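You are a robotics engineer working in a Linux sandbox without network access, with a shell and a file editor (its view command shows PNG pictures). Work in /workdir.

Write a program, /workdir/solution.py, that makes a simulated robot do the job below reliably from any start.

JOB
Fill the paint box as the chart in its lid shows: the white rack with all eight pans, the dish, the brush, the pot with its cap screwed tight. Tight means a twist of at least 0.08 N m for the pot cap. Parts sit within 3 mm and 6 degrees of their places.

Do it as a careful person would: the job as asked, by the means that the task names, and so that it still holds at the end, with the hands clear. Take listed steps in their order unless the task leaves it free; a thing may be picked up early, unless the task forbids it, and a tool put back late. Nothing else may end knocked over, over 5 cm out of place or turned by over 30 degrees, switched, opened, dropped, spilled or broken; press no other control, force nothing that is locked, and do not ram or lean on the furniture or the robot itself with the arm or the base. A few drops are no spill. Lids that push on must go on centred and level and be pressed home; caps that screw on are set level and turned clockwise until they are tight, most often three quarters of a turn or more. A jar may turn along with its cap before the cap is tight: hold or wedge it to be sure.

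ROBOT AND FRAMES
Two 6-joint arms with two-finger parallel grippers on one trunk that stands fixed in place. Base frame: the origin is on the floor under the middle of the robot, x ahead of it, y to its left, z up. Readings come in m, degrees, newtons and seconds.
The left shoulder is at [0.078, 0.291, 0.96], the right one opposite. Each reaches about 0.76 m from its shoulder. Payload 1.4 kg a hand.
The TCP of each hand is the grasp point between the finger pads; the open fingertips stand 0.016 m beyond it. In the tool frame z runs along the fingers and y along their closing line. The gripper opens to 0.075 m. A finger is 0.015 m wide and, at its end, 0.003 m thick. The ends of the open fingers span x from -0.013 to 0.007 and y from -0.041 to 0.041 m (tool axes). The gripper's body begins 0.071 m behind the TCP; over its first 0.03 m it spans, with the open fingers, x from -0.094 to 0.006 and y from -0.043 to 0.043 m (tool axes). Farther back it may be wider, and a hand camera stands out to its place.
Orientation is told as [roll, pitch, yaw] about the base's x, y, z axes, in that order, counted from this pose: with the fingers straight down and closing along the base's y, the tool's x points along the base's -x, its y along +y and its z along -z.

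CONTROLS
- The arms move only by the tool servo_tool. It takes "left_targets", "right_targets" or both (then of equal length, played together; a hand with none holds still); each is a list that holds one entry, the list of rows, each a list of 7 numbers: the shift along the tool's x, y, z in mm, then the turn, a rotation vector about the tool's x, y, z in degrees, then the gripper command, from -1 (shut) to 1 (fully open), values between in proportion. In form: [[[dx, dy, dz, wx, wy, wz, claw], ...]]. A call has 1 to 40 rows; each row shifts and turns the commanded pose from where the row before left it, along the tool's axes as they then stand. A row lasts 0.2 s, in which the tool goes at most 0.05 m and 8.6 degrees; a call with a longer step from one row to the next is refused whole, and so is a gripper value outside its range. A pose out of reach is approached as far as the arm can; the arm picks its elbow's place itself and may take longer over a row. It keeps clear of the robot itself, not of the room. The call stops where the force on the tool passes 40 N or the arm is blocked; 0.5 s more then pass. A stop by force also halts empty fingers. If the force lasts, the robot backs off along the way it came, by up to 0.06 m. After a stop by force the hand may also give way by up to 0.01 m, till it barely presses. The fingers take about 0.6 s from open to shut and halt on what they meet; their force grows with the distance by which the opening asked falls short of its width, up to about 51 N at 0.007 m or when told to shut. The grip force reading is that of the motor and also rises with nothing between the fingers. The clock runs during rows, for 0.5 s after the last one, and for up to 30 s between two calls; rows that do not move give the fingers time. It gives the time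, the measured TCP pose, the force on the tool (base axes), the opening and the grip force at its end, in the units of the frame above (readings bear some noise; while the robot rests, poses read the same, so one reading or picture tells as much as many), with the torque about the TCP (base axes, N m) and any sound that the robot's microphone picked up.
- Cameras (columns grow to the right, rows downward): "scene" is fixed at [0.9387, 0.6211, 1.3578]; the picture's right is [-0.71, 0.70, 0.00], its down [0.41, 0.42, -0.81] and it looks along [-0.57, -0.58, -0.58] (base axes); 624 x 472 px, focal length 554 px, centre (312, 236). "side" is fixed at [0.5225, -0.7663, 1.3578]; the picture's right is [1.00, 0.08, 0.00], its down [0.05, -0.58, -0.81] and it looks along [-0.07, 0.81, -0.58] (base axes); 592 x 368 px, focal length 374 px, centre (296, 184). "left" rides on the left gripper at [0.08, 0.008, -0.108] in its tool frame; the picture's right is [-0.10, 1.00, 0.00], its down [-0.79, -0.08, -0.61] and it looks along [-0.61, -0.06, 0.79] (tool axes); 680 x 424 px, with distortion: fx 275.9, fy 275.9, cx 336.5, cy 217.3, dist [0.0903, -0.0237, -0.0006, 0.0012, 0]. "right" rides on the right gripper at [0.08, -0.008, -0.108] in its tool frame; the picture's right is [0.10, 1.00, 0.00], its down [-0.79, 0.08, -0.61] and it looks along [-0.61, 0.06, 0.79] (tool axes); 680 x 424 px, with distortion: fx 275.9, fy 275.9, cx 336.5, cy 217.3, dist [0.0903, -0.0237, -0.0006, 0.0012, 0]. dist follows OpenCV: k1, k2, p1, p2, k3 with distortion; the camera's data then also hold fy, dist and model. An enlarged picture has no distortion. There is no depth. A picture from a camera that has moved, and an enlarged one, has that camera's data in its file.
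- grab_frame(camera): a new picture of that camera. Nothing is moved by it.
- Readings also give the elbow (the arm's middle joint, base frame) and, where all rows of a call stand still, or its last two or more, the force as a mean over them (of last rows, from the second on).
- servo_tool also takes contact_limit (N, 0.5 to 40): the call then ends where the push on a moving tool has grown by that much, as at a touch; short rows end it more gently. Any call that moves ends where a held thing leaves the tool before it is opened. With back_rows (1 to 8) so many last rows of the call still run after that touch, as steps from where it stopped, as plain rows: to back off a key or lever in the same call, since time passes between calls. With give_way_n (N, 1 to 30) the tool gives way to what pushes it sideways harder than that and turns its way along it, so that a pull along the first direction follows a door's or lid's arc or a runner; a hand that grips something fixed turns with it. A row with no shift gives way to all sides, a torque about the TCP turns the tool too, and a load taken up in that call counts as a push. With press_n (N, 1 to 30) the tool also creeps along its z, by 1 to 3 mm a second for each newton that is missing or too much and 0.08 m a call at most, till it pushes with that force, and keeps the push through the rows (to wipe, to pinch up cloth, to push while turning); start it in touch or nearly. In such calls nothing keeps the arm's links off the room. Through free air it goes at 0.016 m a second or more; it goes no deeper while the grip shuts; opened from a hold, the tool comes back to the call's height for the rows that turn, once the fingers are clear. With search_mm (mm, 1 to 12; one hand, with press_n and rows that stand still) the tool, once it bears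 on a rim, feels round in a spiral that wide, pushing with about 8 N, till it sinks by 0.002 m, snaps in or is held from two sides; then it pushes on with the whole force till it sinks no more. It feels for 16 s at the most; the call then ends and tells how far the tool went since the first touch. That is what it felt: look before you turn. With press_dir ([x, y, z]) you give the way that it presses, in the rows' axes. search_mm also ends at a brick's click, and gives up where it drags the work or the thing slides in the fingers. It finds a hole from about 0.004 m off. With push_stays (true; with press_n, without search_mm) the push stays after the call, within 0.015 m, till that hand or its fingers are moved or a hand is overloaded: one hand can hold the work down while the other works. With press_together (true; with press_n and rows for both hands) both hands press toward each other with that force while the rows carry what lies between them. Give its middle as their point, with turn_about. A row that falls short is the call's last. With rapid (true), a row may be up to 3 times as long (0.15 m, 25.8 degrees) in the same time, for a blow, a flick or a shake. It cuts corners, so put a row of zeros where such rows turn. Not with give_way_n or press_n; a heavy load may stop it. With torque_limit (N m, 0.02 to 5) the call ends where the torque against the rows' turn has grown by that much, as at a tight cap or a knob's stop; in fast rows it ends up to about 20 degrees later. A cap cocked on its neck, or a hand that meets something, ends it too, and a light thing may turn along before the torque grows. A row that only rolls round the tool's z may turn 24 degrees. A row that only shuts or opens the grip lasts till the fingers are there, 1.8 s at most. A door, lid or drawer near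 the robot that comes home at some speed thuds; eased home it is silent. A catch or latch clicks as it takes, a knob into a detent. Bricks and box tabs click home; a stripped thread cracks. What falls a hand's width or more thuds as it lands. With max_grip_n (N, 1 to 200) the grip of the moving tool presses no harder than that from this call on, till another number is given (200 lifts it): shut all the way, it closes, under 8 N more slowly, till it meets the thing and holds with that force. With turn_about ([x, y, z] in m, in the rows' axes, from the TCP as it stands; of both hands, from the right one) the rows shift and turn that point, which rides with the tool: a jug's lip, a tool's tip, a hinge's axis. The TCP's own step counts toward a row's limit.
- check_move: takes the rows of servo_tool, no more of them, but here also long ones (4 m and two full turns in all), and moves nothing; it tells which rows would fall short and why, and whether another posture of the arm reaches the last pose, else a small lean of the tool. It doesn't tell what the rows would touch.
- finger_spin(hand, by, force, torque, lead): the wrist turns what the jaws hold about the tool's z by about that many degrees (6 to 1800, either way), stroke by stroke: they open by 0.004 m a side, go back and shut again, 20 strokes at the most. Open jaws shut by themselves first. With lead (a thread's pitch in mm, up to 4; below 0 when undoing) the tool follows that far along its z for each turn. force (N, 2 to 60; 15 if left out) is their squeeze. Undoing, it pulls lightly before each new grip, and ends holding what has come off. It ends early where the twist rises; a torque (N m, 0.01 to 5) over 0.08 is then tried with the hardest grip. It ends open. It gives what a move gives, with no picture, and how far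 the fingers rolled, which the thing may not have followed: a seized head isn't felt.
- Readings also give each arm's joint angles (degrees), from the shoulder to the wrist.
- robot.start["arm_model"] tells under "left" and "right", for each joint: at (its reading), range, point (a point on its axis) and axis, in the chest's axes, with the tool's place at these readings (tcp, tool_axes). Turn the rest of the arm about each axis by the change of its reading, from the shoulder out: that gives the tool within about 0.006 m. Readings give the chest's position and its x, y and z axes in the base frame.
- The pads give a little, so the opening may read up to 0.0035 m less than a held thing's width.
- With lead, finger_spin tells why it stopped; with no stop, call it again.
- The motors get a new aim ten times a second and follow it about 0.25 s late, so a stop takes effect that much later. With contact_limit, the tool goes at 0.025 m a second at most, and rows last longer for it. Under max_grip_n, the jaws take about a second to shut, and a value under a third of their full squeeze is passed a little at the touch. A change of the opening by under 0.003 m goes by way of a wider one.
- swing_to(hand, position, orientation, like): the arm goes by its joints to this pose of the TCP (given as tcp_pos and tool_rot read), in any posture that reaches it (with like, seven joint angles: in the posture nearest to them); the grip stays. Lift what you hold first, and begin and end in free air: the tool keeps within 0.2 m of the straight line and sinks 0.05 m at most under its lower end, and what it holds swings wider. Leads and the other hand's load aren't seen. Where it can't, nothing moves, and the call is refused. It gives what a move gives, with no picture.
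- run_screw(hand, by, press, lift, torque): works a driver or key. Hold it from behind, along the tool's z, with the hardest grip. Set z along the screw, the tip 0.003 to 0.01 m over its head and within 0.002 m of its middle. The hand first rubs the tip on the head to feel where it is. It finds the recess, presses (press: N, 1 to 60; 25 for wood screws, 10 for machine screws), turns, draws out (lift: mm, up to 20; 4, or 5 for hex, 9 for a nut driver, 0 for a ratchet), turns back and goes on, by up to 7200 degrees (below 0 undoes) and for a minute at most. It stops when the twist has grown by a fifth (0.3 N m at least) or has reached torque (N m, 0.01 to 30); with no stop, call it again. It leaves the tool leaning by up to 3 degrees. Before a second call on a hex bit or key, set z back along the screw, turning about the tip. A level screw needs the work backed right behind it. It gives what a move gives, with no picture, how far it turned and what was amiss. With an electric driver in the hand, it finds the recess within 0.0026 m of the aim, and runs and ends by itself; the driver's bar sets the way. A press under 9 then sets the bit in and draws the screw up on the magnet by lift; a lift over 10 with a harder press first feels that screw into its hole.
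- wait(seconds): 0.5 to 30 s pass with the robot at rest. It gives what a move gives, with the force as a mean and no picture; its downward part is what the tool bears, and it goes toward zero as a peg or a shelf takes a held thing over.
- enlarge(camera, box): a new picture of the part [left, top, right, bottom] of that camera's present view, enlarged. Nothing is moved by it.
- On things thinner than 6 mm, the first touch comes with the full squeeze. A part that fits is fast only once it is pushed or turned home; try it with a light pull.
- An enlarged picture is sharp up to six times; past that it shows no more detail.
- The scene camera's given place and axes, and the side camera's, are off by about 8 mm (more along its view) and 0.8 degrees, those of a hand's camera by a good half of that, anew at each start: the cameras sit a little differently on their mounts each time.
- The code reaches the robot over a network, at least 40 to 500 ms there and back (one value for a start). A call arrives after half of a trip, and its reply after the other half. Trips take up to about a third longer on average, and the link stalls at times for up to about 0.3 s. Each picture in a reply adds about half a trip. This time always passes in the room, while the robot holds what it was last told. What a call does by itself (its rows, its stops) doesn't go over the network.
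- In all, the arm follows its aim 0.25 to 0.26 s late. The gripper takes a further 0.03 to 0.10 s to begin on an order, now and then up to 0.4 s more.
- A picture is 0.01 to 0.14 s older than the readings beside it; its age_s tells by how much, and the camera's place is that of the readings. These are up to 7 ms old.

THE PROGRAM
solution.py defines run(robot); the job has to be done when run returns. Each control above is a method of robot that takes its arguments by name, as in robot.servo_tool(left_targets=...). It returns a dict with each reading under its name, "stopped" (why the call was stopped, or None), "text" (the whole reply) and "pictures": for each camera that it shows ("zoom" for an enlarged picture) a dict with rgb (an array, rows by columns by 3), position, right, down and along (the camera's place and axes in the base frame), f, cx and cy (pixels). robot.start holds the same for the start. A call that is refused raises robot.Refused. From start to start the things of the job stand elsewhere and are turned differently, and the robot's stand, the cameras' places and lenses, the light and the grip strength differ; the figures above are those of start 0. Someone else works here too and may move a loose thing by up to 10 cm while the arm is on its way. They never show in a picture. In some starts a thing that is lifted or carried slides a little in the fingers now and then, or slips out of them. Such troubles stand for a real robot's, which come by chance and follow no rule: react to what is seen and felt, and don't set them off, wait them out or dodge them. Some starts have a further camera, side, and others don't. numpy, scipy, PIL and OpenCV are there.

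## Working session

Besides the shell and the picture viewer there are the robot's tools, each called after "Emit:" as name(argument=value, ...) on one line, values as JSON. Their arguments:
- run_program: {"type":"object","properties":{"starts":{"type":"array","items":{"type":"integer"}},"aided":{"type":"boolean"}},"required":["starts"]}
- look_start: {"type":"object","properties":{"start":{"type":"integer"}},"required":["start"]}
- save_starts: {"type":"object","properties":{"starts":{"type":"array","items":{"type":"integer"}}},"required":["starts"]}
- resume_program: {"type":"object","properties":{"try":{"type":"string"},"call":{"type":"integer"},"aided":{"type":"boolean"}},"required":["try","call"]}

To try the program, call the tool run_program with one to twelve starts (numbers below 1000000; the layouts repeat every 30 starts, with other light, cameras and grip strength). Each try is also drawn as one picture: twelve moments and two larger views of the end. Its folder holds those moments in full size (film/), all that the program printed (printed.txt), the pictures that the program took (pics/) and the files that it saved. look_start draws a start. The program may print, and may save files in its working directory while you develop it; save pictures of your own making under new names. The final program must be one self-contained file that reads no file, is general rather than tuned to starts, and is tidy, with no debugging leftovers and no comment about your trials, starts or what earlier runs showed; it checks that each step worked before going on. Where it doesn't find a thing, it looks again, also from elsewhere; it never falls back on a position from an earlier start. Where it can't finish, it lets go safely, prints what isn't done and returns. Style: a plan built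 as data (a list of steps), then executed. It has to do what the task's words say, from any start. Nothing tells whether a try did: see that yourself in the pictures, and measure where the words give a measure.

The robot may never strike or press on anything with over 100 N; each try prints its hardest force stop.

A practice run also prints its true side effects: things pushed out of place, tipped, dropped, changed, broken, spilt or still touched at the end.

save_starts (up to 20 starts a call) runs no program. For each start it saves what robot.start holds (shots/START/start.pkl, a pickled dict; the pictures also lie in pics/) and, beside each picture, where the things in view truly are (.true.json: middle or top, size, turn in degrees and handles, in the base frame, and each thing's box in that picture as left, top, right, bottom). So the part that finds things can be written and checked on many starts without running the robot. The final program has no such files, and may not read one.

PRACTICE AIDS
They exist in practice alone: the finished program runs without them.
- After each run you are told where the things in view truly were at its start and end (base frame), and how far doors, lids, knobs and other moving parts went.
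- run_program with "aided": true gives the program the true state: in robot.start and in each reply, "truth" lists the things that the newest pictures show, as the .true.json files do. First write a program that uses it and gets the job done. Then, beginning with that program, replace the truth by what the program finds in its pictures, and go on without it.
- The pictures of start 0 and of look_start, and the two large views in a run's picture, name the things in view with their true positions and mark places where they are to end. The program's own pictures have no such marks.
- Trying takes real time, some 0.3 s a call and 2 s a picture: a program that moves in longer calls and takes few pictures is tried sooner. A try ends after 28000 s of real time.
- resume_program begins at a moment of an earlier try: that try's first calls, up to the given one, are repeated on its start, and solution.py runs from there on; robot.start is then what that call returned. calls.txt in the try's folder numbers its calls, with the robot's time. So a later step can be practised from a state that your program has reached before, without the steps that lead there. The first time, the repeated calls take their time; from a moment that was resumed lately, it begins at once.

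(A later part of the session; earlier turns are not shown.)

Emit:
run_program(starts=[4,8], aided=true)

```text
start 4: the program ran to its end; ended at 289 s after 126 calls; force stops 0; side effects: pb pan red is still touched; picture: runs/012_start4/film.png
truly, at the start (base frame, m): paint box middle [0.459, 0.016, 0.773], turned -90.0 degrees; pan rack middle [0.49, 0.301, 0.774], turned -89.0 degrees; yellow paint pan middle [0.371, 0.387, 0.768], turned 148.0 degrees; orange paint pan middle [0.324, 0.26, 0.768], turned 34.0 degrees; red paint pan middle [0.548, 0.419, 0.768], turned 0.0 degrees; pink paint pan middle [0.392, 0.19, 0.768], turned -62.0 degrees; purple paint pan middle [0.318, 0.369, 0.768], turned 27.0 degrees; blue paint pan middle [0.379, 0.323, 0.768], turned 21.0 degrees; green paint pan middle [0.385, 0.255, 0.768], turned -31.0 degrees; black paint pan middle [0.337, 0.087, 0.768], turned 15.0 degrees; mixing dish middle [0.463, -0.225, 0.768], turned 74.0 degrees; water pot middle [0.341, -0.003, 0.774], turned 76.0 degrees; paint brush middle [0.339, -0.191, 0.766], turned -96.0 degrees; pot cap middle [0.573, -0.218, 0.766], turned -65.0 degrees; paint box lid middle [0.572, 0.017, 0.836], turned to 110.0 degrees (shut 0.0, open 110.0); folded glasses middle [0.578, 0.22, 0.781], turned -86.0 degrees
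truly, at the end (base frame, m): paint box middle [0.459, 0.016, 0.773], turned -90.0 degrees; pan rack middle [0.487, 0.3, 0.774], turned -88.0 degrees; yellow paint pan middle [0.485, 0.397, 0.772], turned 92.0 degrees; orange paint pan middle [0.486, 0.372, 0.772], turned 92.0 degrees; red paint pan middle [0.483, 0.347, 0.777], turned 92.0 degrees; pink paint pan middle [0.392, 0.19, 0.768], turned -62.0 degrees; purple paint pan middle [0.318, 0.369, 0.768], turned 27.0 degrees; blue paint pan middle [0.379, 0.323, 0.768], turned 21.0 degrees; green paint pan middle [0.385, 0.255, 0.768], turned -31.0 degrees; black paint pan middle [0.337, 0.087, 0.768], turned 15.0 degrees; mixing dish middle [0.463, -0.225, 0.768], turned 74.0 degrees; water pot middle [0.341, -0.003, 0.774], turned 76.0 degrees; paint brush middle [0.339, -0.191, 0.766], turned -96.0 degrees; pot cap middle [0.573, -0.218, 0.766], turned -65.0 degrees; folded glasses middle [0.578, 0.22, 0.781], turned -86.0 degrees; glasses case middle [0.63, 0.4, 0.78], turned -80.0 degrees
truly, parts that move: paint box lid turns from 0 (shut) to 110 (open) degrees: 110 at the start, 110 to 110 on the way, 110 at the end
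  try: job.put(step)
         ~~~~~~~^^^^^^
  File "/workdir/dev/sol.py", line 1292, in put
    self.insert(part, step, move)
    ~~~~~~~~~~~^^^^^^^^^^^^^^^^^^
  File "/workdir/dev/sol.py", line 1277, in insert
    raise Trouble(f"the {part.name} does not go in")
sol.Trouble: the red does not go in

start 8: the program ran to its end; ended at 191 s after 121 calls; force stops 0; side effects: pb pan yellow is still touched; picture: runs/012_start8/film.png
truly, at the start (base frame, m): paint box middle [0.535, -0.05, 0.773], turned -82.0 degrees; pan rack middle [0.511, 0.367, 0.774], turned 90.0 degrees; yellow paint pan middle [0.392, 0.147, 0.768], turned -3.0 degrees; orange paint pan middle [0.35, 0.335, 0.768], turned 162.0 degrees; red paint pan middle [0.429, 0.267, 0.768], turned -117.0 degrees; pink paint pan middle [0.505, 0.196, 0.768], turned 105.0 degrees; purple paint pan middle [0.437, 0.186, 0.768], turned 42.0 degrees; blue paint pan middle [0.428, 0.377, 0.768], turned 79.0 degrees; green paint pan middle [0.445, 0.122, 0.768], turned 76.0 degrees; black paint pan middle [0.396, 0.018, 0.768], turned 101.0 degrees; mixing dish middle [0.668, -0.284, 0.768], turned 94.0 degrees; water pot middle [0.391, -0.058, 0.774], turned -95.0 degrees; paint brush middle [0.465, -0.292, 0.766], turned -57.0 degrees; pot cap middle [0.36, -0.334, 0.766], turned -159.0 degrees; paint box lid middle [0.647, -0.035, 0.836], turned to 110.0 degrees (shut 0.0, open 110.0)
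truly, at the end (base frame, m): paint box middle [0.535, -0.05, 0.773], turned -82.0 degrees; pan rack middle [0.513, 0.373, 0.774], turned 89.0 degrees; yellow paint pan middle [0.514, 0.473, 0.777], turned 91.0 degrees; orange paint pan middle [0.35, 0.335, 0.768], turned 162.0 degrees; red paint pan middle [0.429, 0.267, 0.768], turned -117.0 degrees; pink paint pan middle [0.505, 0.196, 0.768], turned 105.0 degrees; purple paint pan middle [0.437, 0.186, 0.768], turned 42.0 degrees; blue paint pan middle [0.428, 0.377, 0.768], turned 79.0 degrees; green paint pan middle [0.445, 0.122, 0.768], turned 76.0 degrees; black paint pan middle [0.396, 0.018, 0.768], turned 101.0 degrees; mixing dish middle [0.668, -0.284, 0.768], turned 94.0 degrees; water pot middle [0.391, -0.058, 0.774], turned -95.0 degrees; paint brush middle [0.465, -0.292, 0.766], turned -57.0 degrees; pot cap middle [0.36, -0.334, 0.766], turned -159.0 degrees; glasses case middle [0.68, 0.35, 0.78], turned -80.0 degrees; gold star middle [0.44, -0.44, 0.782], turned -91.0 degrees
truly, parts that move: paint box lid turns from 0 (shut) to 110 (open) degrees: 110 at the start, 110 to 110 on the way, 110 at the end
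ry: job.put(step)
         ~~~~~~~^^^^^^
  File "/workdir/dev/sol.py", line 1292, in put
    self.insert(part, step, move)
    ~~~~~~~~~~~^^^^^^^^^^^^^^^^^^
  File "/workdir/dev/sol.py", line 1277, in insert
    raise Trouble(f"the {part.name} does not go in")
sol.Trouble: the yellow does not go in
```

```bash
cd /workdir; ls; ls src dev tools; wc -l src/*.py; ls runs
```

```text
dev
pics
runs
shots
solution.py
src
start0
tools
view
dev:
G.json
__pycache__
dbg.py
geo.py
h.py
kin.py
rec.py
sol.py
tr.py
vis.py

src:
a_frames.py
b_shapes.py
c_vision.py
d_parts.py
e_filter.py
f_arm.py
g_world.py
h_planner.py
i_job.py

tools:
__pycache__
ba.py
build.py
c0.py
c1.py
c2.py
c3.py
c4.py
c5.py
col.py
d1.py
d2.py
d3.py
d4.py
d5.py
f1.py
fb.py
g1.py
j1.py
j2.py
k1.py
k2.py
k3.py
mont.py
p1.py
reach.py
reach2.py
reach3.py
rect.py
s1.py
s2.py
s3.py
summ.py
summ2.py
tags.py
v1.py
  161 src/a_frames.py
  176 src/b_shapes.py
  248 src/c_vision.py
   73 src/d_parts.py
  101 src/e_filter.py
  162 src/f_arm.py
  114 src/g_world.py
   92 src/h_planner.py
  156 src/i_job.py
 1283 total
002_start3
003_start3
004_start11
004_start15
004_start2
004_start3
004_start4
005_start4
006_start0
007_start11
007_start15
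007_start3
007_start4
008_start11
008_start3
009_start3
010_start11
010_start15
010_start3
010_start4
011_start0
011_start1
011_start10
011_start12
011_start13
011_start14
011_start2
011_start5
011_start6
011_start7
011_start8
011_start9
012_start4
012_start8
```

```bash
cd /workdir; cat src/a_frames.py src/b_shapes.py
```

```text
"""Fills the paint box as the chart in its lid shows.

The parts are found by colour and measured by fitting their edges to the pictures. One Kalman
filter holds the places of the parts together with the errors of the arms and the cameras. The job
is a list of steps (see make_plan); each is carried out, looked at, and repeated if it did not hold.
Lengths are in metres, except in the tables of shapes and grips, which are in millimetres.
"""
import itertools
from collections import namedtuple

import cv2
import numpy as np
from scipy.optimize import linear_sum_assignment
from scipy.spatial import ConvexHull
from scipy.spatial.transform import Rotation

MM = 1e-3
DEG = np.pi / 180
TABLE = 0.76
SIDE = {"left": 1, "right": -1}
UP = np.array([0.0, 0.0, 1.0])


class Trouble(Exception):
    """A step could not be carried out as planned."""


# ---------------------------------------------------------------- poses and the arms' kinematics

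DOWN = np.diag([-1.0, 1.0, -1.0])
LIMITS = np.array([[-148, 173], [-88, 118], [2, 175], [-88, 88], [2, 178], [-118, 118]]) * DEG
UPPER_ARM, FOREARM, FOREARM_BEND = 0.264, np.hypot(0.245, 0.06), np.arctan2(0.245, 0.06)
WRIST_TO_TCP = np.array([0.1663, 0.0, -0.044])
HAND_MIDDLE, HAND_WEIGHT = np.array([-0.04, 0, -0.125]), 12.0
WRIST_GIVE, PLAY = np.array([0, 0, 0, 0.65, 0.6, 0]) * DEG, 0.18 * DEG


def turn(vector):
    return cv2.Rodrigues(np.asarray(vector, float))[0]


def turn_vector(R):
    return Rotation.from_matrix(R).as_rotvec()


def Rx(a):
    return np.array([[1, 0, 0], [0, np.cos(a), -np.sin(a)], [0, np.sin(a), np.cos(a)]])


def Ry(a):
    return np.array([[np.cos(a), 0, np.sin(a)], [0, 1, 0], [-np.sin(a), 0, np.cos(a)]])


def Rz(a):
    return np.array([[np.cos(a), -np.sin(a), 0], [np.sin(a), np.cos(a), 0], [0, 0, 1]])


def pose(R=np.eye(3), p=(0, 0, 0)):
    T = np.eye(4)
    T[:3, :3], T[:3, 3] = R, p
    return T


def shift(x=0.0, y=0.0, z=0.0):
    return pose(p=(x, y, z))


def on_table(x, y, yaw):
    return pose(Rz(yaw), (x, y, TABLE))


def yaw_of(T):
    return np.arctan2(T[1, 0], T[0, 0])


def inverse(T):
    return pose(T[:3, :3].T, -T[:3, :3].T @ T[:3, 3])


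def apply(T, points):
    return points @ T[:3, :3].T + T[:3, 3]


def nudge(T, twist):
    """T shifted, and turned about its own origin, along the outer axes."""
    return pose(turn(twist[3:]) @ T[:3, :3], T[:3, 3] + twist[:3])


def offset(T, origin):
    """The twist that nudges origin to T."""
    return np.r_[T[:3, 3] - origin[:3, 3], turn_vector(T[:3, :3] @ origin[:3, :3].T)]


def lever(arm):
    """Carries a twist over to a point that lies `arm` from its pivot."""
    A = np.eye(6)
    A[:3, 3:] = np.cross(arm, np.eye(3))
    return A


def spread(xy, z, tilt, yaw):
    """The covariance of a twist from its deviations in mm and degrees."""
    return np.diag([xy * MM, xy * MM, z * MM, tilt * DEG, tilt * DEG, yaw * DEG]) ** 2


def tool_axes(heading, lean):
    """Fingers down, leaning towards the heading, and closing across it."""
    return Rz(heading) @ Ry(-lean) @ DOWN


def shoulder(hand):
    return np.array([0.06, 0.3 * SIDE[hand], 0.96])


def links(hand, q):
    """The frames of the six joints and of the TCP."""
    s = SIDE[hand]
    steps = (pose(Rz(-s * q[0]), shoulder(hand)), pose(Ry(q[1]), (0.02, 0, 0)),
             pose(Ry(q[2] - np.pi / 2), (0, 0, UPPER_ARM)), pose(Ry(q[3]), (0.245, 0, 0.06)),
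             pose(Rz(s * (q[4] - np.pi / 2)), (0.074, 0, 0)), pose(Rx(-s * q[5])),
             pose(Ry(np.pi / 2), WRIST_TO_TCP))
    return np.array(list(itertools.accumulate(steps, np.matmul)))


def forward(hand, q):
    return links(hand, q)[-1]


def jacobian(hand, q, point):
    """The twist at a point of the hand for a turn of each joint."""
    F, s = links(hand, q), SIDE[hand]
    axes = np.array([-s * F[0, :3, 2], F[1, :3, 1], F[2, :3, 1], F[3, :3, 1], s * F[4, :3, 2], -s * F[5, :3, 0]])
    return np.vstack([np.cross(axes, point - F[:6, :3, 3]).T, axes.T])


def joints(hand, T):
    """The joint angles for a pose of the TCP, or None if it is too far."""
    s = SIDE[hand]
    R = T[:3, :3] @ Ry(-np.pi / 2)
    wrist = T[:3, 3] - R @ WRIST_TO_TCP - shoulder(hand)
    heading = np.arctan2(wrist[1], wrist[0])
    R = Rz(-heading) @ R
    yaw, pitch = np.arcsin(np.clip(R[1, 0], -1, 1)), np.arctan2(-R[2, 0], R[0, 0])
    R = Rz(-yaw) @ Ry(-pitch) @ R
    out, up = np.hypot(*wrist[:2]) - 0.02 - 0.074 * np.cos(pitch), wrist[2] + 0.074 * np.sin(pitch)
    cosine = (out ** 2 + up ** 2 - UPPER_ARM ** 2 - FOREARM ** 2) / (2 * UPPER_ARM * FOREARM)
    if abs(cosine) > 1:
        return None
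    bend = np.arccos(cosine)
    lift = np.arctan2(out, up) - np.arctan2(FOREARM * np.sin(bend), UPPER_ARM + FOREARM * cosine)
    elbow = bend - FOREARM_BEND + np.pi / 2
    return np.array([-s * heading, lift, elbow, pitch - lift - elbow + np.pi / 2,
                     np.pi / 2 + s * yaw, -s * np.arctan2(R[2, 1], R[1, 1])])


def room(q):
    """Degrees that a posture keeps from the joints' stops and from the stretched arm."""
    if q is None:
        return -1.0
    stretch = q[2] + FOREARM_BEND - np.pi / 2 - 12 * DEG
    return min((q - LIMITS[:, 0]).min(), (LIMITS[:, 1] - q).min(), stretch / 2) / DEG
# ---------------------------------------------------------------- shapes of the parts and the hand

COLOURS = {
    "table": (170, 94, 30), "white": (236, 217, 177), "hollow": (195, 173, 137), "wood": (95, 62, 42),
    "lining": (188, 159, 114), "brass": (190, 130, 25), "teal": (48, 98, 80), "handle": (182, 62, 43),
    "steel": (180, 158, 125), "hair": (100, 58, 35), "hand": (45, 38, 30),
    "yellow": (238, 194, 48), "orange": (241, 120, 47), "red": (203, 60, 44), "pink": (242, 151, 150),
    "purple": (120, 69, 120), "blue": (71, 100, 160), "green": (71, 134, 62), "black": (68, 57, 44)}
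PAINTS = ("yellow", "orange", "red", "pink", "purple", "blue", "green", "black")


class Shape:
    """A union of convex solids, each given by its corners and material, with points along its edges."""

    def __init__(self, solids, step):
        planes, first, colours, points, tangents, skin = [], [], [], [], [], []
        for corners, material in solids:
            corners = np.asarray(corners, float) * MM
            hull = ConvexHull(corners)
            _, faces, face_of = np.unique(hull.equations.round(5) + 0.0, axis=0, return_index=True, return_inverse=True)
            face_of = face_of.ravel()
            first.append(len(planes))
            planes += list(hull.equations[faces])
            colours += [COLOURS[material]] * len(faces)
            for i, k in np.argwhere(face_of[:, None] < face_of[hull.neighbors]):
                a, b = corners[np.delete(hull.simplices[i], k)]
                length = np.linalg.norm(b - a)
                if length > 0.4 * step * MM:
                    n = max(1, round(length / (step * MM)))
                    points.append(a + np.outer((np.arange(n) + 0.5) / n, b - a))
                    tangents.append(np.tile((b - a) / length, (n, 1)))
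            skin += list(corners[hull.simplices])
        self.planes, self.first = np.array(planes, np.float32), np.array(first)
        self.solid_of = np.searchsorted(self.first, np.arange(len(planes)), side="right") - 1
        self.colours, self.triangles = np.array(colours, float), np.array(skin)
        self.low, self.high = self.triangles.min((0, 1)), self.triangles.max((0, 1))
        self.middle, self.radius = (self.low + self.high) / 2, np.linalg.norm(self.high - self.low) / 2
        points, tangents = np.vstack(points), np.vstack(tangents)
        across = np.cross(tangents, [0.31, 0.53, 0.79])
        across /= np.linalg.norm(across, axis=1)[:, None]
        around = [np.cos(a) * across + np.sin(a) * np.cross(tangents, across) for a in np.arange(8) * np.pi / 4]
        exposed = np.any([self.distance(points + 0.1 * MM * way) > 0 for way in around], axis=0)
        self.points, self.tangents = points[exposed], tangents[exposed]
        self.faces = np.random.default_rng(0).uniform(self.low, self.high, (300, 3))

    def distance(self, points):
        heights = points.astype(np.float32) @ self.planes[:, :3].T + self.planes[:, 3]
        return np.maximum.reduceat(heights, self.first, axis=1).min(1)

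    def cast(self, eye, rays):
        """How far each ray goes before it hits, and the face that it hits."""
        slope = rays.astype(np.float32) @ self.planes[:, :3].T
        with np.errstate(divide="ignore", invalid="ignore"):
            t = -(self.planes[:, :3] @ eye + self.planes[:, 3]).astype(np.float32) / slope
        entry = np.where(slope < 0, t, np.float32(0))
        near = np.maximum.reduceat(entry, self.first, axis=1)
        far = np.minimum.reduceat(np.where(slope < 0, np.float32(9), t), self.first, axis=1)
        near[(near > far) | (near <= 0)] = 9
        return near.min(1), np.where(self.solid_of == near.argmin(1)[:, None], entry, -1).argmax(1)

    def skin(self, gap):
        """Points all over the surface, about `gap` apart."""
        weights = np.array([(i, j, 12 - i - j) for i in range(13) for j in range(13 - i)]) / 12
        points = (weights @ self.triangles).reshape(-1, 3)
        points = np.vstack([self.triangles.reshape(-1, 3), points[self.distance(points) > -0.1 * MM]])
        return points[np.unique(np.floor(points / gap), axis=0, return_index=True)[1]]


def block(xs, ys, zs, material):
    return [(list(itertools.product(xs, ys, zs)), material)]


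def slab(hx, hy, z0, z1, material):
    return block((-hx, hx), (-hy, hy), (z0, z1), material)


def walls(x, y, hx, hy, z0, z1, thick, material, bevel=0.0, drop=0.0):
    """Four walls round an opening of half-sizes hx and hy, bevelled on the inside."""
    section = [(0, z0), (0, z1 - drop), (bevel, z1), (thick, z1), (thick, z0)]
    ring = [(1, 1), (-1, 1), (-1, -1), (1, -1)]
    return [([(x + sx * (hx + out), y + sy * (hy + out), z) for sx, sy in (ring[k - 1], ring[k])
              for out, z in section], material) for k in range(4)]


def lathe(profile, material, sides=16):
    angles = np.arange(sides) * 2 * np.pi / sides
    return [([(r * np.cos(a), r * np.sin(a), z) for r, z in profile for a in angles], material)]


def tube(inner, outer, z0, z1, material, sides=20):
    angles = np.arange(sides + 1) * 2 * np.pi / sides
    return [([(r * np.cos(a), r * np.sin(a), z) for a in angles[k:k + 2] for r in (inner, outer)
              for z in (z0, z1)], material) for k in range(sides)]


def placed(T, solids):
    return [(apply(T, np.asarray(corners, float) * MM) / MM, material) for corners, material in solids]


# The box's x points from its front to its hinge; long things lie along their own y; z is 0 underneath.
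LINING = 8.2
WELLS = [side * (20.5 + 25.5 * k) for side, k in [(1, 3), (1, 2), (1, 1), (1, 0), (-1, 0), (-1, 1), (-1, 2), (-1, 3)]]
POCKETS = {"rack": (39.5, 0, 18.3, 111.4, 13.2), "dish": (-8, -30, 18.3, 60.5, 12.2),
           "pot": (-21, 85, 20.3, 20.3, 16.2), "brush": (-48, -30, 9.6, 81.4, 10.8)}
HINGE = pose(Ry(110 * DEG), (0.0695, 0, 0.018))
BRUSH_AXIS = pose(Rx(-np.pi / 2), (0, 0, 0.006))


def box_shape():
    solids = walls(0, 0, 61, 118.3, 0.8, 17.7, 6.7, "wood") + slab(61, 118.3, 0.8, LINING, "lining")
    for x, y, hx, hy, rim in POCKETS.values():
        solids += walls(x, y, hx, hy, LINING, rim, 3.1, "wood", 0.3, 1)
    x = POCKETS["brush"][0]
    for y in (0, -60):
        for xs, zs in (((x - 9.4, x + 9.4), (LINING, 15.7)), ((x - 9.4, x - 6.9), (15.7, 26)), ((x + 6.9, x + 9.4), (15.7, 26))):
            solids += block(xs, (y - 3.9, y + 3.9), zs, "brass")
    return Shape(solids, 4)


def lid_shape():
    return Shape(placed(HINGE, walls(-69.5, 0, 61, 118.3, 0, 30, 6.7, "wood")
                        + block((-137.5, -1.5), (-125, 125), (26, 30), "wood")), 6)


def rack_shape():
    solids = slab(18.1, 109.4, 0.8, 3.4, "hollow") + slab(11.6, 5.3, 3.4, 26.5, "white")
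    for y in WELLS:
        solids += walls(0, y, 15.2, 9.5, 3.4, 9.4, 2.9, "white", 0.8, 3.7)
    return Shape(solids, 2.5)


def dish_shape():
    solids = slab(16.3, 58.2, 0.8, 2.3, "hollow")
    for y in (-40.1, 0, 40.1):
        solids += walls(0, y, 16.3, 18.1, 0.8, 15.8, 1.8, "white")
    return Shape(solids, 2.5)


def brush_shape():
    return Shape(placed(BRUSH_AXIS, lathe([(4, 78), (5.6, 65), (5.6, -38)], "handle")
                        + lathe([(5.5, -38), (4, -58)], "steel")
                        + lathe([(4, -58), (4.3, -65), (0.3, -79)], "hair")), 2.5)


def pan_shape(paint):
    return Shape(slab(14.85, 9.35, 0.8, 14, "white") + slab(14.65, 9.15, 14, 14.3, paint), 1.2)


def pot_shape():
    return Shape(slab(19.9, 19.9, 0.8, 20.1, "teal") + tube(11.6, 14.5, 20.1, 27.8, "teal"), 2)


def cap_shape():
    return Shape(lathe([(18.6, 0.8), (18.6, 10.7), (18.4, 11.5)], "white", 32), 2)


def stand_shape():
    """A red foot with an upright rod, which is no part of the job and must not be knocked over."""
    return Shape(lathe([(48, 0.8), (48, 8)], "handle", 32) + slab(7, 7, 8, 40, "hollow") + slab(3, 3, 40, 197, "hollow"), 4)


def finger_solids(side):
    """In the tool's frame with the hand shut: sections of z, back x, front x, inner y and outer y."""
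    sections = [(16, -5.7, 6.5, 0, 2.85), (-10.4, -27.7, 6.3, 0.5, 7.6), (-20, -37.6, 6.6, 1.5, 11.2),
                (-41.9, -55.4, 6.4, 2.3, 20.5), (-55, -96, 6.5, 2, 26), (-70, -96, 6.5, 2, 26)]
    return [([(x, side * y, z) for z, *sizes in sections[k:k + 2] for x in sizes[:2] for y in sizes[2:]], "hand")
            for k in range(5)]


FINGERS = {side: Shape(finger_solids(side), 1.5) for side in (-1, 1)}
PALM = Shape(block((-94, 6.5), (-43, 43), (-87, -69), "hand") + block((-72, -16), (-28, 28), (-195, -87), "hand"), 8)
CAMERA = Shape(block((68, 104), (-24, 24), (-140, -103), "hand") + block((-16, 70), (-14, 14), (-135, -108), "hand"), 8)


def hand_items(T, width):
    return [(FINGERS[side], T @ shift(y=side * width / 2)) for side in (-1, 1)] + [(PALM, T)]
```

```bash
cd /workdir; cat src/c_vision.py src/d_parts.py
```

```text
# ---------------------------------------------------------------- finding and measuring shapes in a picture

SHEEN = np.array([18, 16, 14])
CELL = 0.002
TABLE_CELLS = np.stack(np.meshgrid(np.arange(0.22, 0.86, CELL), np.arange(-0.66, 0.62, CELL), [TABLE], indexing="ij"), -1)[:, :, 0]
# A fit: the pose, how well edges and colours agree with it, the share in view, and what it tells the filter.
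Fit = namedtuple("Fit", "pose quality shown information pull floor")
NO_FIT = Fit(None, 0.0, 0.0, None, None, None)


def mismatch(rgb, colour):
    """The squared distance of colours from a material's, which shade may darken and sheen may lighten."""
    colour = np.asarray(colour, np.float32)
    cov = 0.17 ** 2 * np.outer(colour, colour) + np.outer(SHEEN, SHEEN) + 55 * np.eye(3)
    return (((rgb - colour) @ np.linalg.cholesky(np.linalg.inv(cov)).astype(np.float32)) ** 2).sum(-1)


def likeness(rgb, colour):
    """The chance that colours are a material's, rather than the table's or something else's."""
    own, table = (np.exp(-0.5 * mismatch(rgb, c)) for c in (colour, COLOURS["table"]))
    return own / (own + table + 0.003)


def camera_pose(picture):
    U, _, V = np.linalg.svd(np.c_[picture["right"], picture["down"], picture["along"]])
    return pose(U @ V, picture["position"])


class View:
    """A picture without distortion, brought to the brightness of COLOURS by the table in it."""

    def __init__(self, picture, camera, exposure):
        rgb, self.f, self.camera, self.T = picture["rgb"], float(picture["f"]), camera, camera.pose
        self.centre, self.size = np.array([picture["cx"], picture["cy"]]) - 0.5, np.array(rgb.shape[1::-1])
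        if "dist" in picture:
            rgb = self.straighten(rgb, picture.get("fy", self.f), np.array(picture["dist"], float))
        red, green, blue = rgb[::4, ::4].reshape(-1, 3).T + 1.0
        table = (np.abs(green / red - 0.54) < 0.1) & (blue / red < 0.28)
        if exposure is None or table.mean() > 0.15:
            exposure = np.median(red[table]) / COLOURS["table"][0] if table.any() else 1.0
        self.exposure, self.rgb, self.blurred = exposure, rgb.astype(np.float32) / np.float32(exposure), {}

    def straighten(self, rgb, fy, distortion):
        lens = np.array([[self.f, 0, self.centre[0]], [0, fy, self.centre[1]], [0, 0, 1]])
        border = np.array([[[0, 0]], [[0, self.centre[1]]], [[self.centre[0], 0]]], float)
        rays = cv2.undistortPoints(border, lens, distortion)
        self.f = (np.linalg.norm(border - self.centre, axis=2) / np.linalg.norm(rays, axis=2)).max()
        ideal = np.array([[self.f, 0, self.centre[0]], [0, self.f, self.centre[1]], [0, 0, 1]])
        maps = cv2.initUndistortRectifyMap(lens, distortion, None, ideal, rgb.shape[1::-1], cv2.CV_32FC1)
        return cv2.remap(rgb, *maps, cv2.INTER_CUBIC, borderMode=cv2.BORDER_REPLICATE)

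    @property
    def eye(self):
        return self.T[:3, 3]

    def project(self, points):
        local = (points - self.eye) @ self.T[:3, :3]
        return self.f * local[..., :2] / np.maximum(local[..., 2:], 1e-3) + self.centre

    def rays(self, pixels):
        rays = np.c_[(pixels - self.centre) / self.f, np.ones(len(pixels))] @ self.T[:3, :3].T
        return rays / np.linalg.norm(rays, axis=1)[:, None]

    def inside(self, pixels):
        return ((pixels > 3) & (pixels < self.size - 4)).all(-1)

    def sample(self, pixels, blur=0.7):
        """The colours at a two-dimensional array of pixels."""
        blur = round(blur, 1)
        if blur not in self.blurred:
            self.blurred[blur] = cv2.GaussianBlur(self.rgb, (0, 0), blur)
        pixels = np.clip(pixels, -9, 4000).astype(np.float32)
        return cv2.remap(self.blurred[blur], pixels[..., 0], pixels[..., 1], cv2.INTER_LINEAR, borderMode=cv2.BORDER_REPLICATE)

    def trace(self, items, pixels):
        """What each pixel should show: depth, which item, the surface's normal and its colour."""
        rays, count = self.rays(pixels), len(pixels)
        depth, item = np.full(count, 8.0), np.full(count, -1)
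        normal, colour = np.tile(UP, (count, 1)), np.tile(np.array(COLOURS["table"], float), (count, 1))
        for k, (shape, T) in enumerate(items):
            middle = apply(T, shape.middle) - self.eye
            near = np.flatnonzero(middle @ middle - (rays @ middle) ** 2 < shape.radius ** 2)
            if len(near):
                far, face = shape.cast(apply(inverse(T), self.eye), rays[near] @ T[:3, :3])
                hit = far < depth[near]
                near, face = near[hit], face[hit]
                depth[near], item[near] = far[hit], k
                normal[near], colour[near] = shape.planes[face, :3] @ T[:3, :3].T, shape.colours[face]
        light = np.clip(normal[:, 2:], 0, 1)
        return depth, item, normal, colour * (light + (1 - light) * np.array([0.66, 0.57, 0.52]))


class Outline:
    """The edges of a shape that a view should show, with the step in colour expected across each."""

    def __init__(self, view, shape, T, others, most, gap):
        self.view, items = view, [(shape, T), *others]
        points = apply(T, shape.points)
        pixels, distance = view.project(points), np.linalg.norm(points - view.eye, axis=1)
        along = view.project(points + shape.tangents @ T[:3, :3].T * 1e-4) - pixels
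        length = np.linalg.norm(along, axis=1)
        chosen = np.flatnonzero(view.inside(pixels) & (length * distance / view.f > 0.25e-4))
        chosen = np.random.default_rng(0).permutation(chosen)[:most]
        pixels, distance = pixels[chosen], distance[chosen]
        across = along[chosen, ::-1] * [-1, 1] / length[chosen, None]

        def both_sides(gap):
            return [a.reshape(2, len(pixels), *a.shape[1:])
                    for a in view.trace(items, np.vstack([pixels - gap * across, pixels + gap * across]))]

        depth, item, normal, colour = both_sides(0.15)
        slack = 4e-4 + distance / view.f
        seen = ((np.abs(depth - distance) < slack) & (item == 0)).any(0) & (depth.min(0) > distance - slack)
        seen &= (np.abs(colour[0] - colour[1]).max(1) > 25) | ((normal[0] * normal[1]).sum(1) < 0.8)
        chosen, pixels, across = chosen[seen], pixels[seen], across[seen]
        a, b = both_sides(gap)[3]
        noise = 0.05 * (a[:, :, None] * a[:, None] + b[:, :, None] * b[:, None]) + 150 * np.eye(3)
        axis = np.linalg.solve(noise, (b - a)[:, :, None])[:, :, 0]
        power = (axis * (b - a)).sum(1)
        strong = power > 0.6
        self.points, self.across = shape.points[chosen[strong]], across[strong]
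        self.axis, self.weight = axis[strong] / power[strong, None], np.clip(power[strong] / 6, 0.15, 1)

    def scores(self, poses, blur, most=170):
        """How well the edges show for each of many poses."""
        points = self.points[:most] @ poses[:, :3, :3].transpose(0, 2, 1) + poses[:, None, :3, 3]
        pixels, across = self.view.project(points), self.across[:most] * (1 + 1.2 * blur)
        step = self.view.sample(pixels + across, blur) - self.view.sample(pixels - across, blur)
        step = np.clip(np.einsum("pnc,nc->pn", step, self.axis[:most]), -0.15, 0.5) * self.view.inside(pixels)
        return 2 * step @ self.weight[:most] / self.weight[:most].sum()

    def match(self, T, reach):
        """The nearest strong edge in the picture across each point, and its strength."""
        pixels, span = self.view.project(apply(T, self.points)), np.arange(-reach - 3, reach + 4)
        profile = (self.view.sample(pixels[:, None] + span[:, None] * self.across[:, None]) * self.axis[:, None]).sum(2)
        slope, span = 0.7 * (profile[:, 3:-1] - profile[:, 1:-3]) + 0.3 * (profile[:, 4:] - profile[:, :-4]), span[3:-3]
        before, at, after = slope[:, :-2], slope[:, 1:-1], slope[:, 2:]
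        peak = (at >= before) & (at > after)
        best = (peak * (np.clip(at, 0, 0.5) + 0.1 * at) * np.exp(-0.5 * (span / (0.7 * reach)) ** 2)).argmax(1)
        before, at, after, peak = (a[np.arange(len(best)), best] for a in (before, at, after, peak))
        found = span[best] + np.clip(0.5 * (before - after) / np.minimum(before - 2 * at + after, -1e-6), -0.5, 0.5)
        return pixels + found[:, None] * self.across, np.clip(at / 0.3 - 0.2, 0, 1) * peak * self.view.inside(pixels)

    def misfit(self, T, found):
        return ((found - self.view.project(apply(T, self.points))) * self.across).sum(1)

    def slopes(self, T, directions):
        """How far each point moves along its direction in the picture for a twist of the shape."""
        view, points = self.view, apply(T, self.points)
        local = (points - view.eye) @ view.T[:3, :3]
        way = np.c_[directions, -(directions * local[:, :2]).sum(1) / local[:, 2]] * view.f / local[:, 2:] @ view.T[:3, :3].T
        return np.c_[way, np.cross(points - T[:3, 3], way)]


def search(view, shape, T, doubt, others):
    """The pose within the doubt at which the edges show best, from a coarse grid to a fine one."""
    prior, root, limit = T, np.linalg.cholesky(doubt), np.inf
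    while True:
        outline = Outline(view, shape, T, others, 900, 2.5)
        if len(outline.points) < 12:
            return T
        J = np.vstack([outline.slopes(T, a) for a in (outline.across, outline.across[:, ::-1] * [-1, 1])]) @ root
        power, modes = np.linalg.eigh(J.T @ J / len(outline.points))
        size = np.sqrt(np.maximum(power, 1e-9))
        span, step = np.minimum(3 * size, limit), 2.0
        while np.prod(2 * np.round(span / step) + 1) > 3000:
            step *= 1.1
        grid = np.stack(np.meshgrid(*[np.arange(-n, n + 1) for n in np.round(span / step)]), -1).reshape(-1, 6)
        twists = (grid * step / size) @ (root @ modes).T
        poses = np.tile(T, (len(twists), 1, 1))
        poses[:, :3, :3] = Rotation.from_rotvec(twists[:, 3:]).as_matrix() @ T[:3, :3]
        poses[:, :3, 3] += twists[:, :3]
        surprise = (np.linalg.solve(root, (twists + offset(T, prior)).T) ** 2).sum(0)
        T = poses[(outline.scores(poses, max(0.7, 0.4 * step)) - 0.005 * surprise).argmax()]
        if step < 3.5:
            return T
        limit = min(1.2 * step, 0.6 * limit)


def surface_check(view, shape, T, others):
    """The share of a shape that is in view, and the share of its upward faces that have their colour."""
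    pixels = view.project(apply(T, shape.faces))
    alone = view.trace([(shape, T)], pixels)[1] == 0
    _, item, normal, colour = view.trace([(shape, T), *others], pixels)
    shown = (item == 0) & view.inside(pixels)
    share, upward = shown.sum() / max(alone.sum(), 1), shown & (normal[:, 2] > 0.6)
    if upward.sum() < 5:
        return share, 1.0
    seen, colour = view.sample(pixels[None, upward])[0], colour[upward].round()
    return share, sum(likeness(seen[(colour == c).all(1)], c).sum() for c in np.unique(colour, axis=0)) / len(seen)


def fit_floor(view, points, origin):
    """The doubt that no number of edge points takes away, as the shapes are not exact."""
    middle = points.mean(0)
    ray, size = middle - view.eye, np.linalg.norm(points.std(0))
    across = 0.08 * MM + 0.25 * np.linalg.norm(ray) / view.f
    floor = np.diag(np.repeat([across, across / size], 3) ** 2)
    floor[:3, :3] += np.outer(ray, ray) * (0.5 * across / size) ** 2
    return lever(origin - middle) @ floor @ lever(origin - middle).T


def measure(view, shape, prior, doubt, others):
    """Fits a shape that is expected at a pose, within a doubt, to the edges in a view."""
    T, expectation = search(view, shape, prior, doubt, others), np.linalg.inv(doubt)
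    for reach in (6, 4, 3, 2):
        if reach in (6, 3):
            outline = Outline(view, shape, T, others, 2000, 1.5)
            if len(outline.points) < 12:
                return NO_FIT
        found, strength = outline.match(T, reach)
        for share in (0.6, 0.45, 0.3, 0.25):
            misfit, J = outline.misfit(T, found), outline.slopes(T, outline.across)
            weight = outline.weight * strength / (1 + (misfit / max(0.8, reach * share)) ** 2) ** 2
            weight *= 2 * min(1, 40 / max(weight.sum(), 1e-9))
            information = J.T @ (J * weight[:, None])
            T = nudge(T, np.linalg.solve(information + expectation, J.T @ (weight * misfit) - expectation @ offset(T, prior)))
    edges = np.average(strength * np.exp(-0.5 * (outline.misfit(T, found) / 1.3) ** 2), weights=outline.weight)
    shown, colours = surface_check(view, shape, T, others)
    floor = fit_floor(view, apply(T, outline.points), T[:3, 3])
    return Fit(T, edges * min(1, 0.25 + colours), shown, information, (information + expectation) @ offset(T, prior), floor)


def spot(view, colour, patch, yaws, others):
    """The few places and headings where a patch of a colour shows best on the table, beside other things."""
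    hx, hy, height = np.array(patch) * MM
    mask = likeness(cv2.GaussianBlur(view.rgb, (0, 0), 0.7), COLOURS[colour])
    for shape, T in others:
        points = apply(T, shape.points)
        points = points[(points - view.eye) @ view.T[:3, 2] > 0.01]
        if len(points):
            cv2.fillConvexPoly(mask, cv2.convexHull(view.project(points).round().astype(np.int32)), 0)
    pixels = np.clip(view.project(TABLE_CELLS + height * UP), -9, 4000).astype(np.float32)
    mask = cv2.remap(mask, pixels[..., 0], pixels[..., 1], cv2.INTER_LINEAR)
    n = int(np.hypot(hx, hy) / CELL) + 6
    x, y = np.mgrid[-n:n + 1, -n:n + 1] * CELL
    responses = []
    for yaw in yaws:
        outside = np.maximum(np.abs(x * np.cos(yaw) + y * np.sin(yaw)) - hx, np.abs(y * np.cos(yaw) - x * np.sin(yaw)) - hy)
        core, ring = outside <= 0, (outside > 0.004) & (outside < 0.01)
        responses.append(cv2.filter2D(mask, -1, (core / core.sum() - 0.8 * ring / ring.sum()).astype(np.float32),
                                      borderType=cv2.BORDER_CONSTANT))
    best, places = np.max(responses, axis=0), []
    while len(places) < 3 and best.max() > 0.15:
        i, j = np.unravel_index(best.argmax(), best.shape)
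        places.append(on_table(*TABLE_CELLS[i, j, :2], yaws[np.argmax([r[i, j] for r in responses])]))
        best[np.linalg.norm(TABLE_CELLS - TABLE_CELLS[i, j], axis=2) < 0.025] = 0
    return places
# ---------------------------------------------------------------- the parts and how they can be held

# A grip: the headings that the hand may have on the part, the width between the pads, the height of
# the lowest fingertip corner, and how far each finger stands off before it shuts.
Grip = namedtuple("Grip", "headings width tips gap")
# How a part is looked for: its main colour, that colour's half-sizes and height, the headings and
# the variants to try, and the quality of fit from which on it is surely the part.
Look = namedtuple("Look", "colour patch yaws variants sure")
# How a part is handled: the turns that leave it the same, its grips, and the squeeze in newtons.
Handling = namedtuple("Handling", "turns grips squeeze")


def spins(count):
    return [pose(Rz(2 * np.pi * k / count)) for k in range(count)]


LOOKS = {
    "box": Look("lining", (60, 118, 9), np.arange(-40, 41, 8), spins(1), 0.48),
    "rack": Look("white", (18, 111, 8), np.arange(-90, 90, 6), spins(1), 0.48),
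    "dish": Look("white", (18, 60, 12), np.arange(-90, 90, 9), spins(1), 0.58),
    "stand": Look("handle", (42, 42, 8), np.zeros(1), spins(1), 0.45),
    "brush": Look("handle", (5, 60, 8), np.arange(-90, 90, 5), [T @ shift(y=-0.02) for T in spins(2)], 0.5),
    "pot": Look("teal", (20, 20, 20), np.arange(-45, 45, 10), spins(1) + [pose(Rz(np.pi / 4))], 0.55),
    "cap": Look("white", (16, 16, 12), np.zeros(1), spins(1), 0.62),
    **{paint: Look(paint, (14, 9, 15), np.arange(-90, 90, 12), spins(1), 0.62) for paint in PAINTS}}
ROLLS = [shift(z=0.006) @ pose(Ry(a * DEG)) @ shift(z=-0.006) for a in (0, -12, 12, -24, 24, -36, 36)]
HANDLING = {
    "rack": Handling(spins(1), [Grip((0, 180), 10.6, 20.5, 5), Grip((90, -90), 23.3, 15, 5)], 40),
    "dish": Handling(spins(2), [Grip((0,), 42, 7.5, 5), Grip((90,), 36, 7.5, 6)], 25),
    "brush": Handling(ROLLS, [Grip((90, -90), 11.5, 2, 7)], 25),
    "pot": Handling(spins(4), [Grip((0,), 40, 10.5, 7)], 25),
    "cap": Handling(spins(24), [Grip((0,), 37, 4, 7)], 25),
    **{paint: Handling(spins(2), [Grip((0,), 19, 7.5, 6), Grip((90,), 30, 7.5, 6)], 25) for paint in PAINTS}}
LEANS = np.array([0, 8, 16, 24, 30, 36, 42, 48, -10, -20]) * DEG
PAD = np.array([-0.001, 0, 0.0115])
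TIP_CORNERS = np.array([[-0.0057, 0, 0.016], [0.0065, 0, 0.016]])


def grasps(handling):
    """Each way to hold a part: the grip, and the tool's pose in the part's frame."""
    axes = [(grip, tool_axes(heading * DEG, lean)) for grip in handling.grips for heading in grip.headings for lean in LEANS]
    return [(grip, pose(R, (*-(R @ PAD)[:2], grip.tips * MM - (TIP_CORNERS @ R[2]).min()))) for grip, R in axes]


def with_margin(points):
    return np.c_[points, np.minimum(0.06 * np.linalg.norm(points - [0, 0, 0.016], axis=1), 0.008)]


FINGER_SKIN = {side: with_margin(np.vstack([shape.skin(0.009), shape.points[shape.points[:, 2] > -0.005][::2]]))
               for side, shape in FINGERS.items()}
BODY_SKIN = with_margin(np.vstack([PALM.skin(0.014), CAMERA.skin(0.014)]))
# Points and radii along the forearm and the wrist's motors, by link.
ARM_BALLS = {2: [(0.245 * t, 0, 0.06, 0.045) for t in (0.4, 0.6, 0.8, 1)],
             3: [(0.074, 0, z, 0.04) for z in (0, 0.03, 0.06)] + [(0.035, 0, 0.06, 0.04)]}


def body_points(hand, q, width):
    """Points on the arm and the hand, each with the distance that it should keep from things."""
    frames = links(hand, q)
    skin = np.vstack([FINGER_SKIN[side] + [0, side * width / 2, 0, 0] for side in (-1, 1)] + [BODY_SKIN])
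    groups = [(frames[-1], skin)] + [(frames[link], np.array(balls)) for link, balls in ARM_BALLS.items()]
    return np.vstack([np.c_[apply(T, points[:, :3]), points[:, 3]] for T, points in groups])


def clearance(points, obstacles, enough=0.02):
    """The least room that points with margins have to the table and the obstacles."""
    least = min(enough, (points[:, 2] - points[:, 3]).min() - TABLE)
    for shape, T in obstacles:
        local = apply(inverse(T), points[:, :3])
        near = np.maximum(shape.low - local, local - shape.high).max(1) - points[:, 3] < least
        if near.any():
            least = min(least, (shape.distance(local[near]) - points[near, 3]).min())
    return least
```

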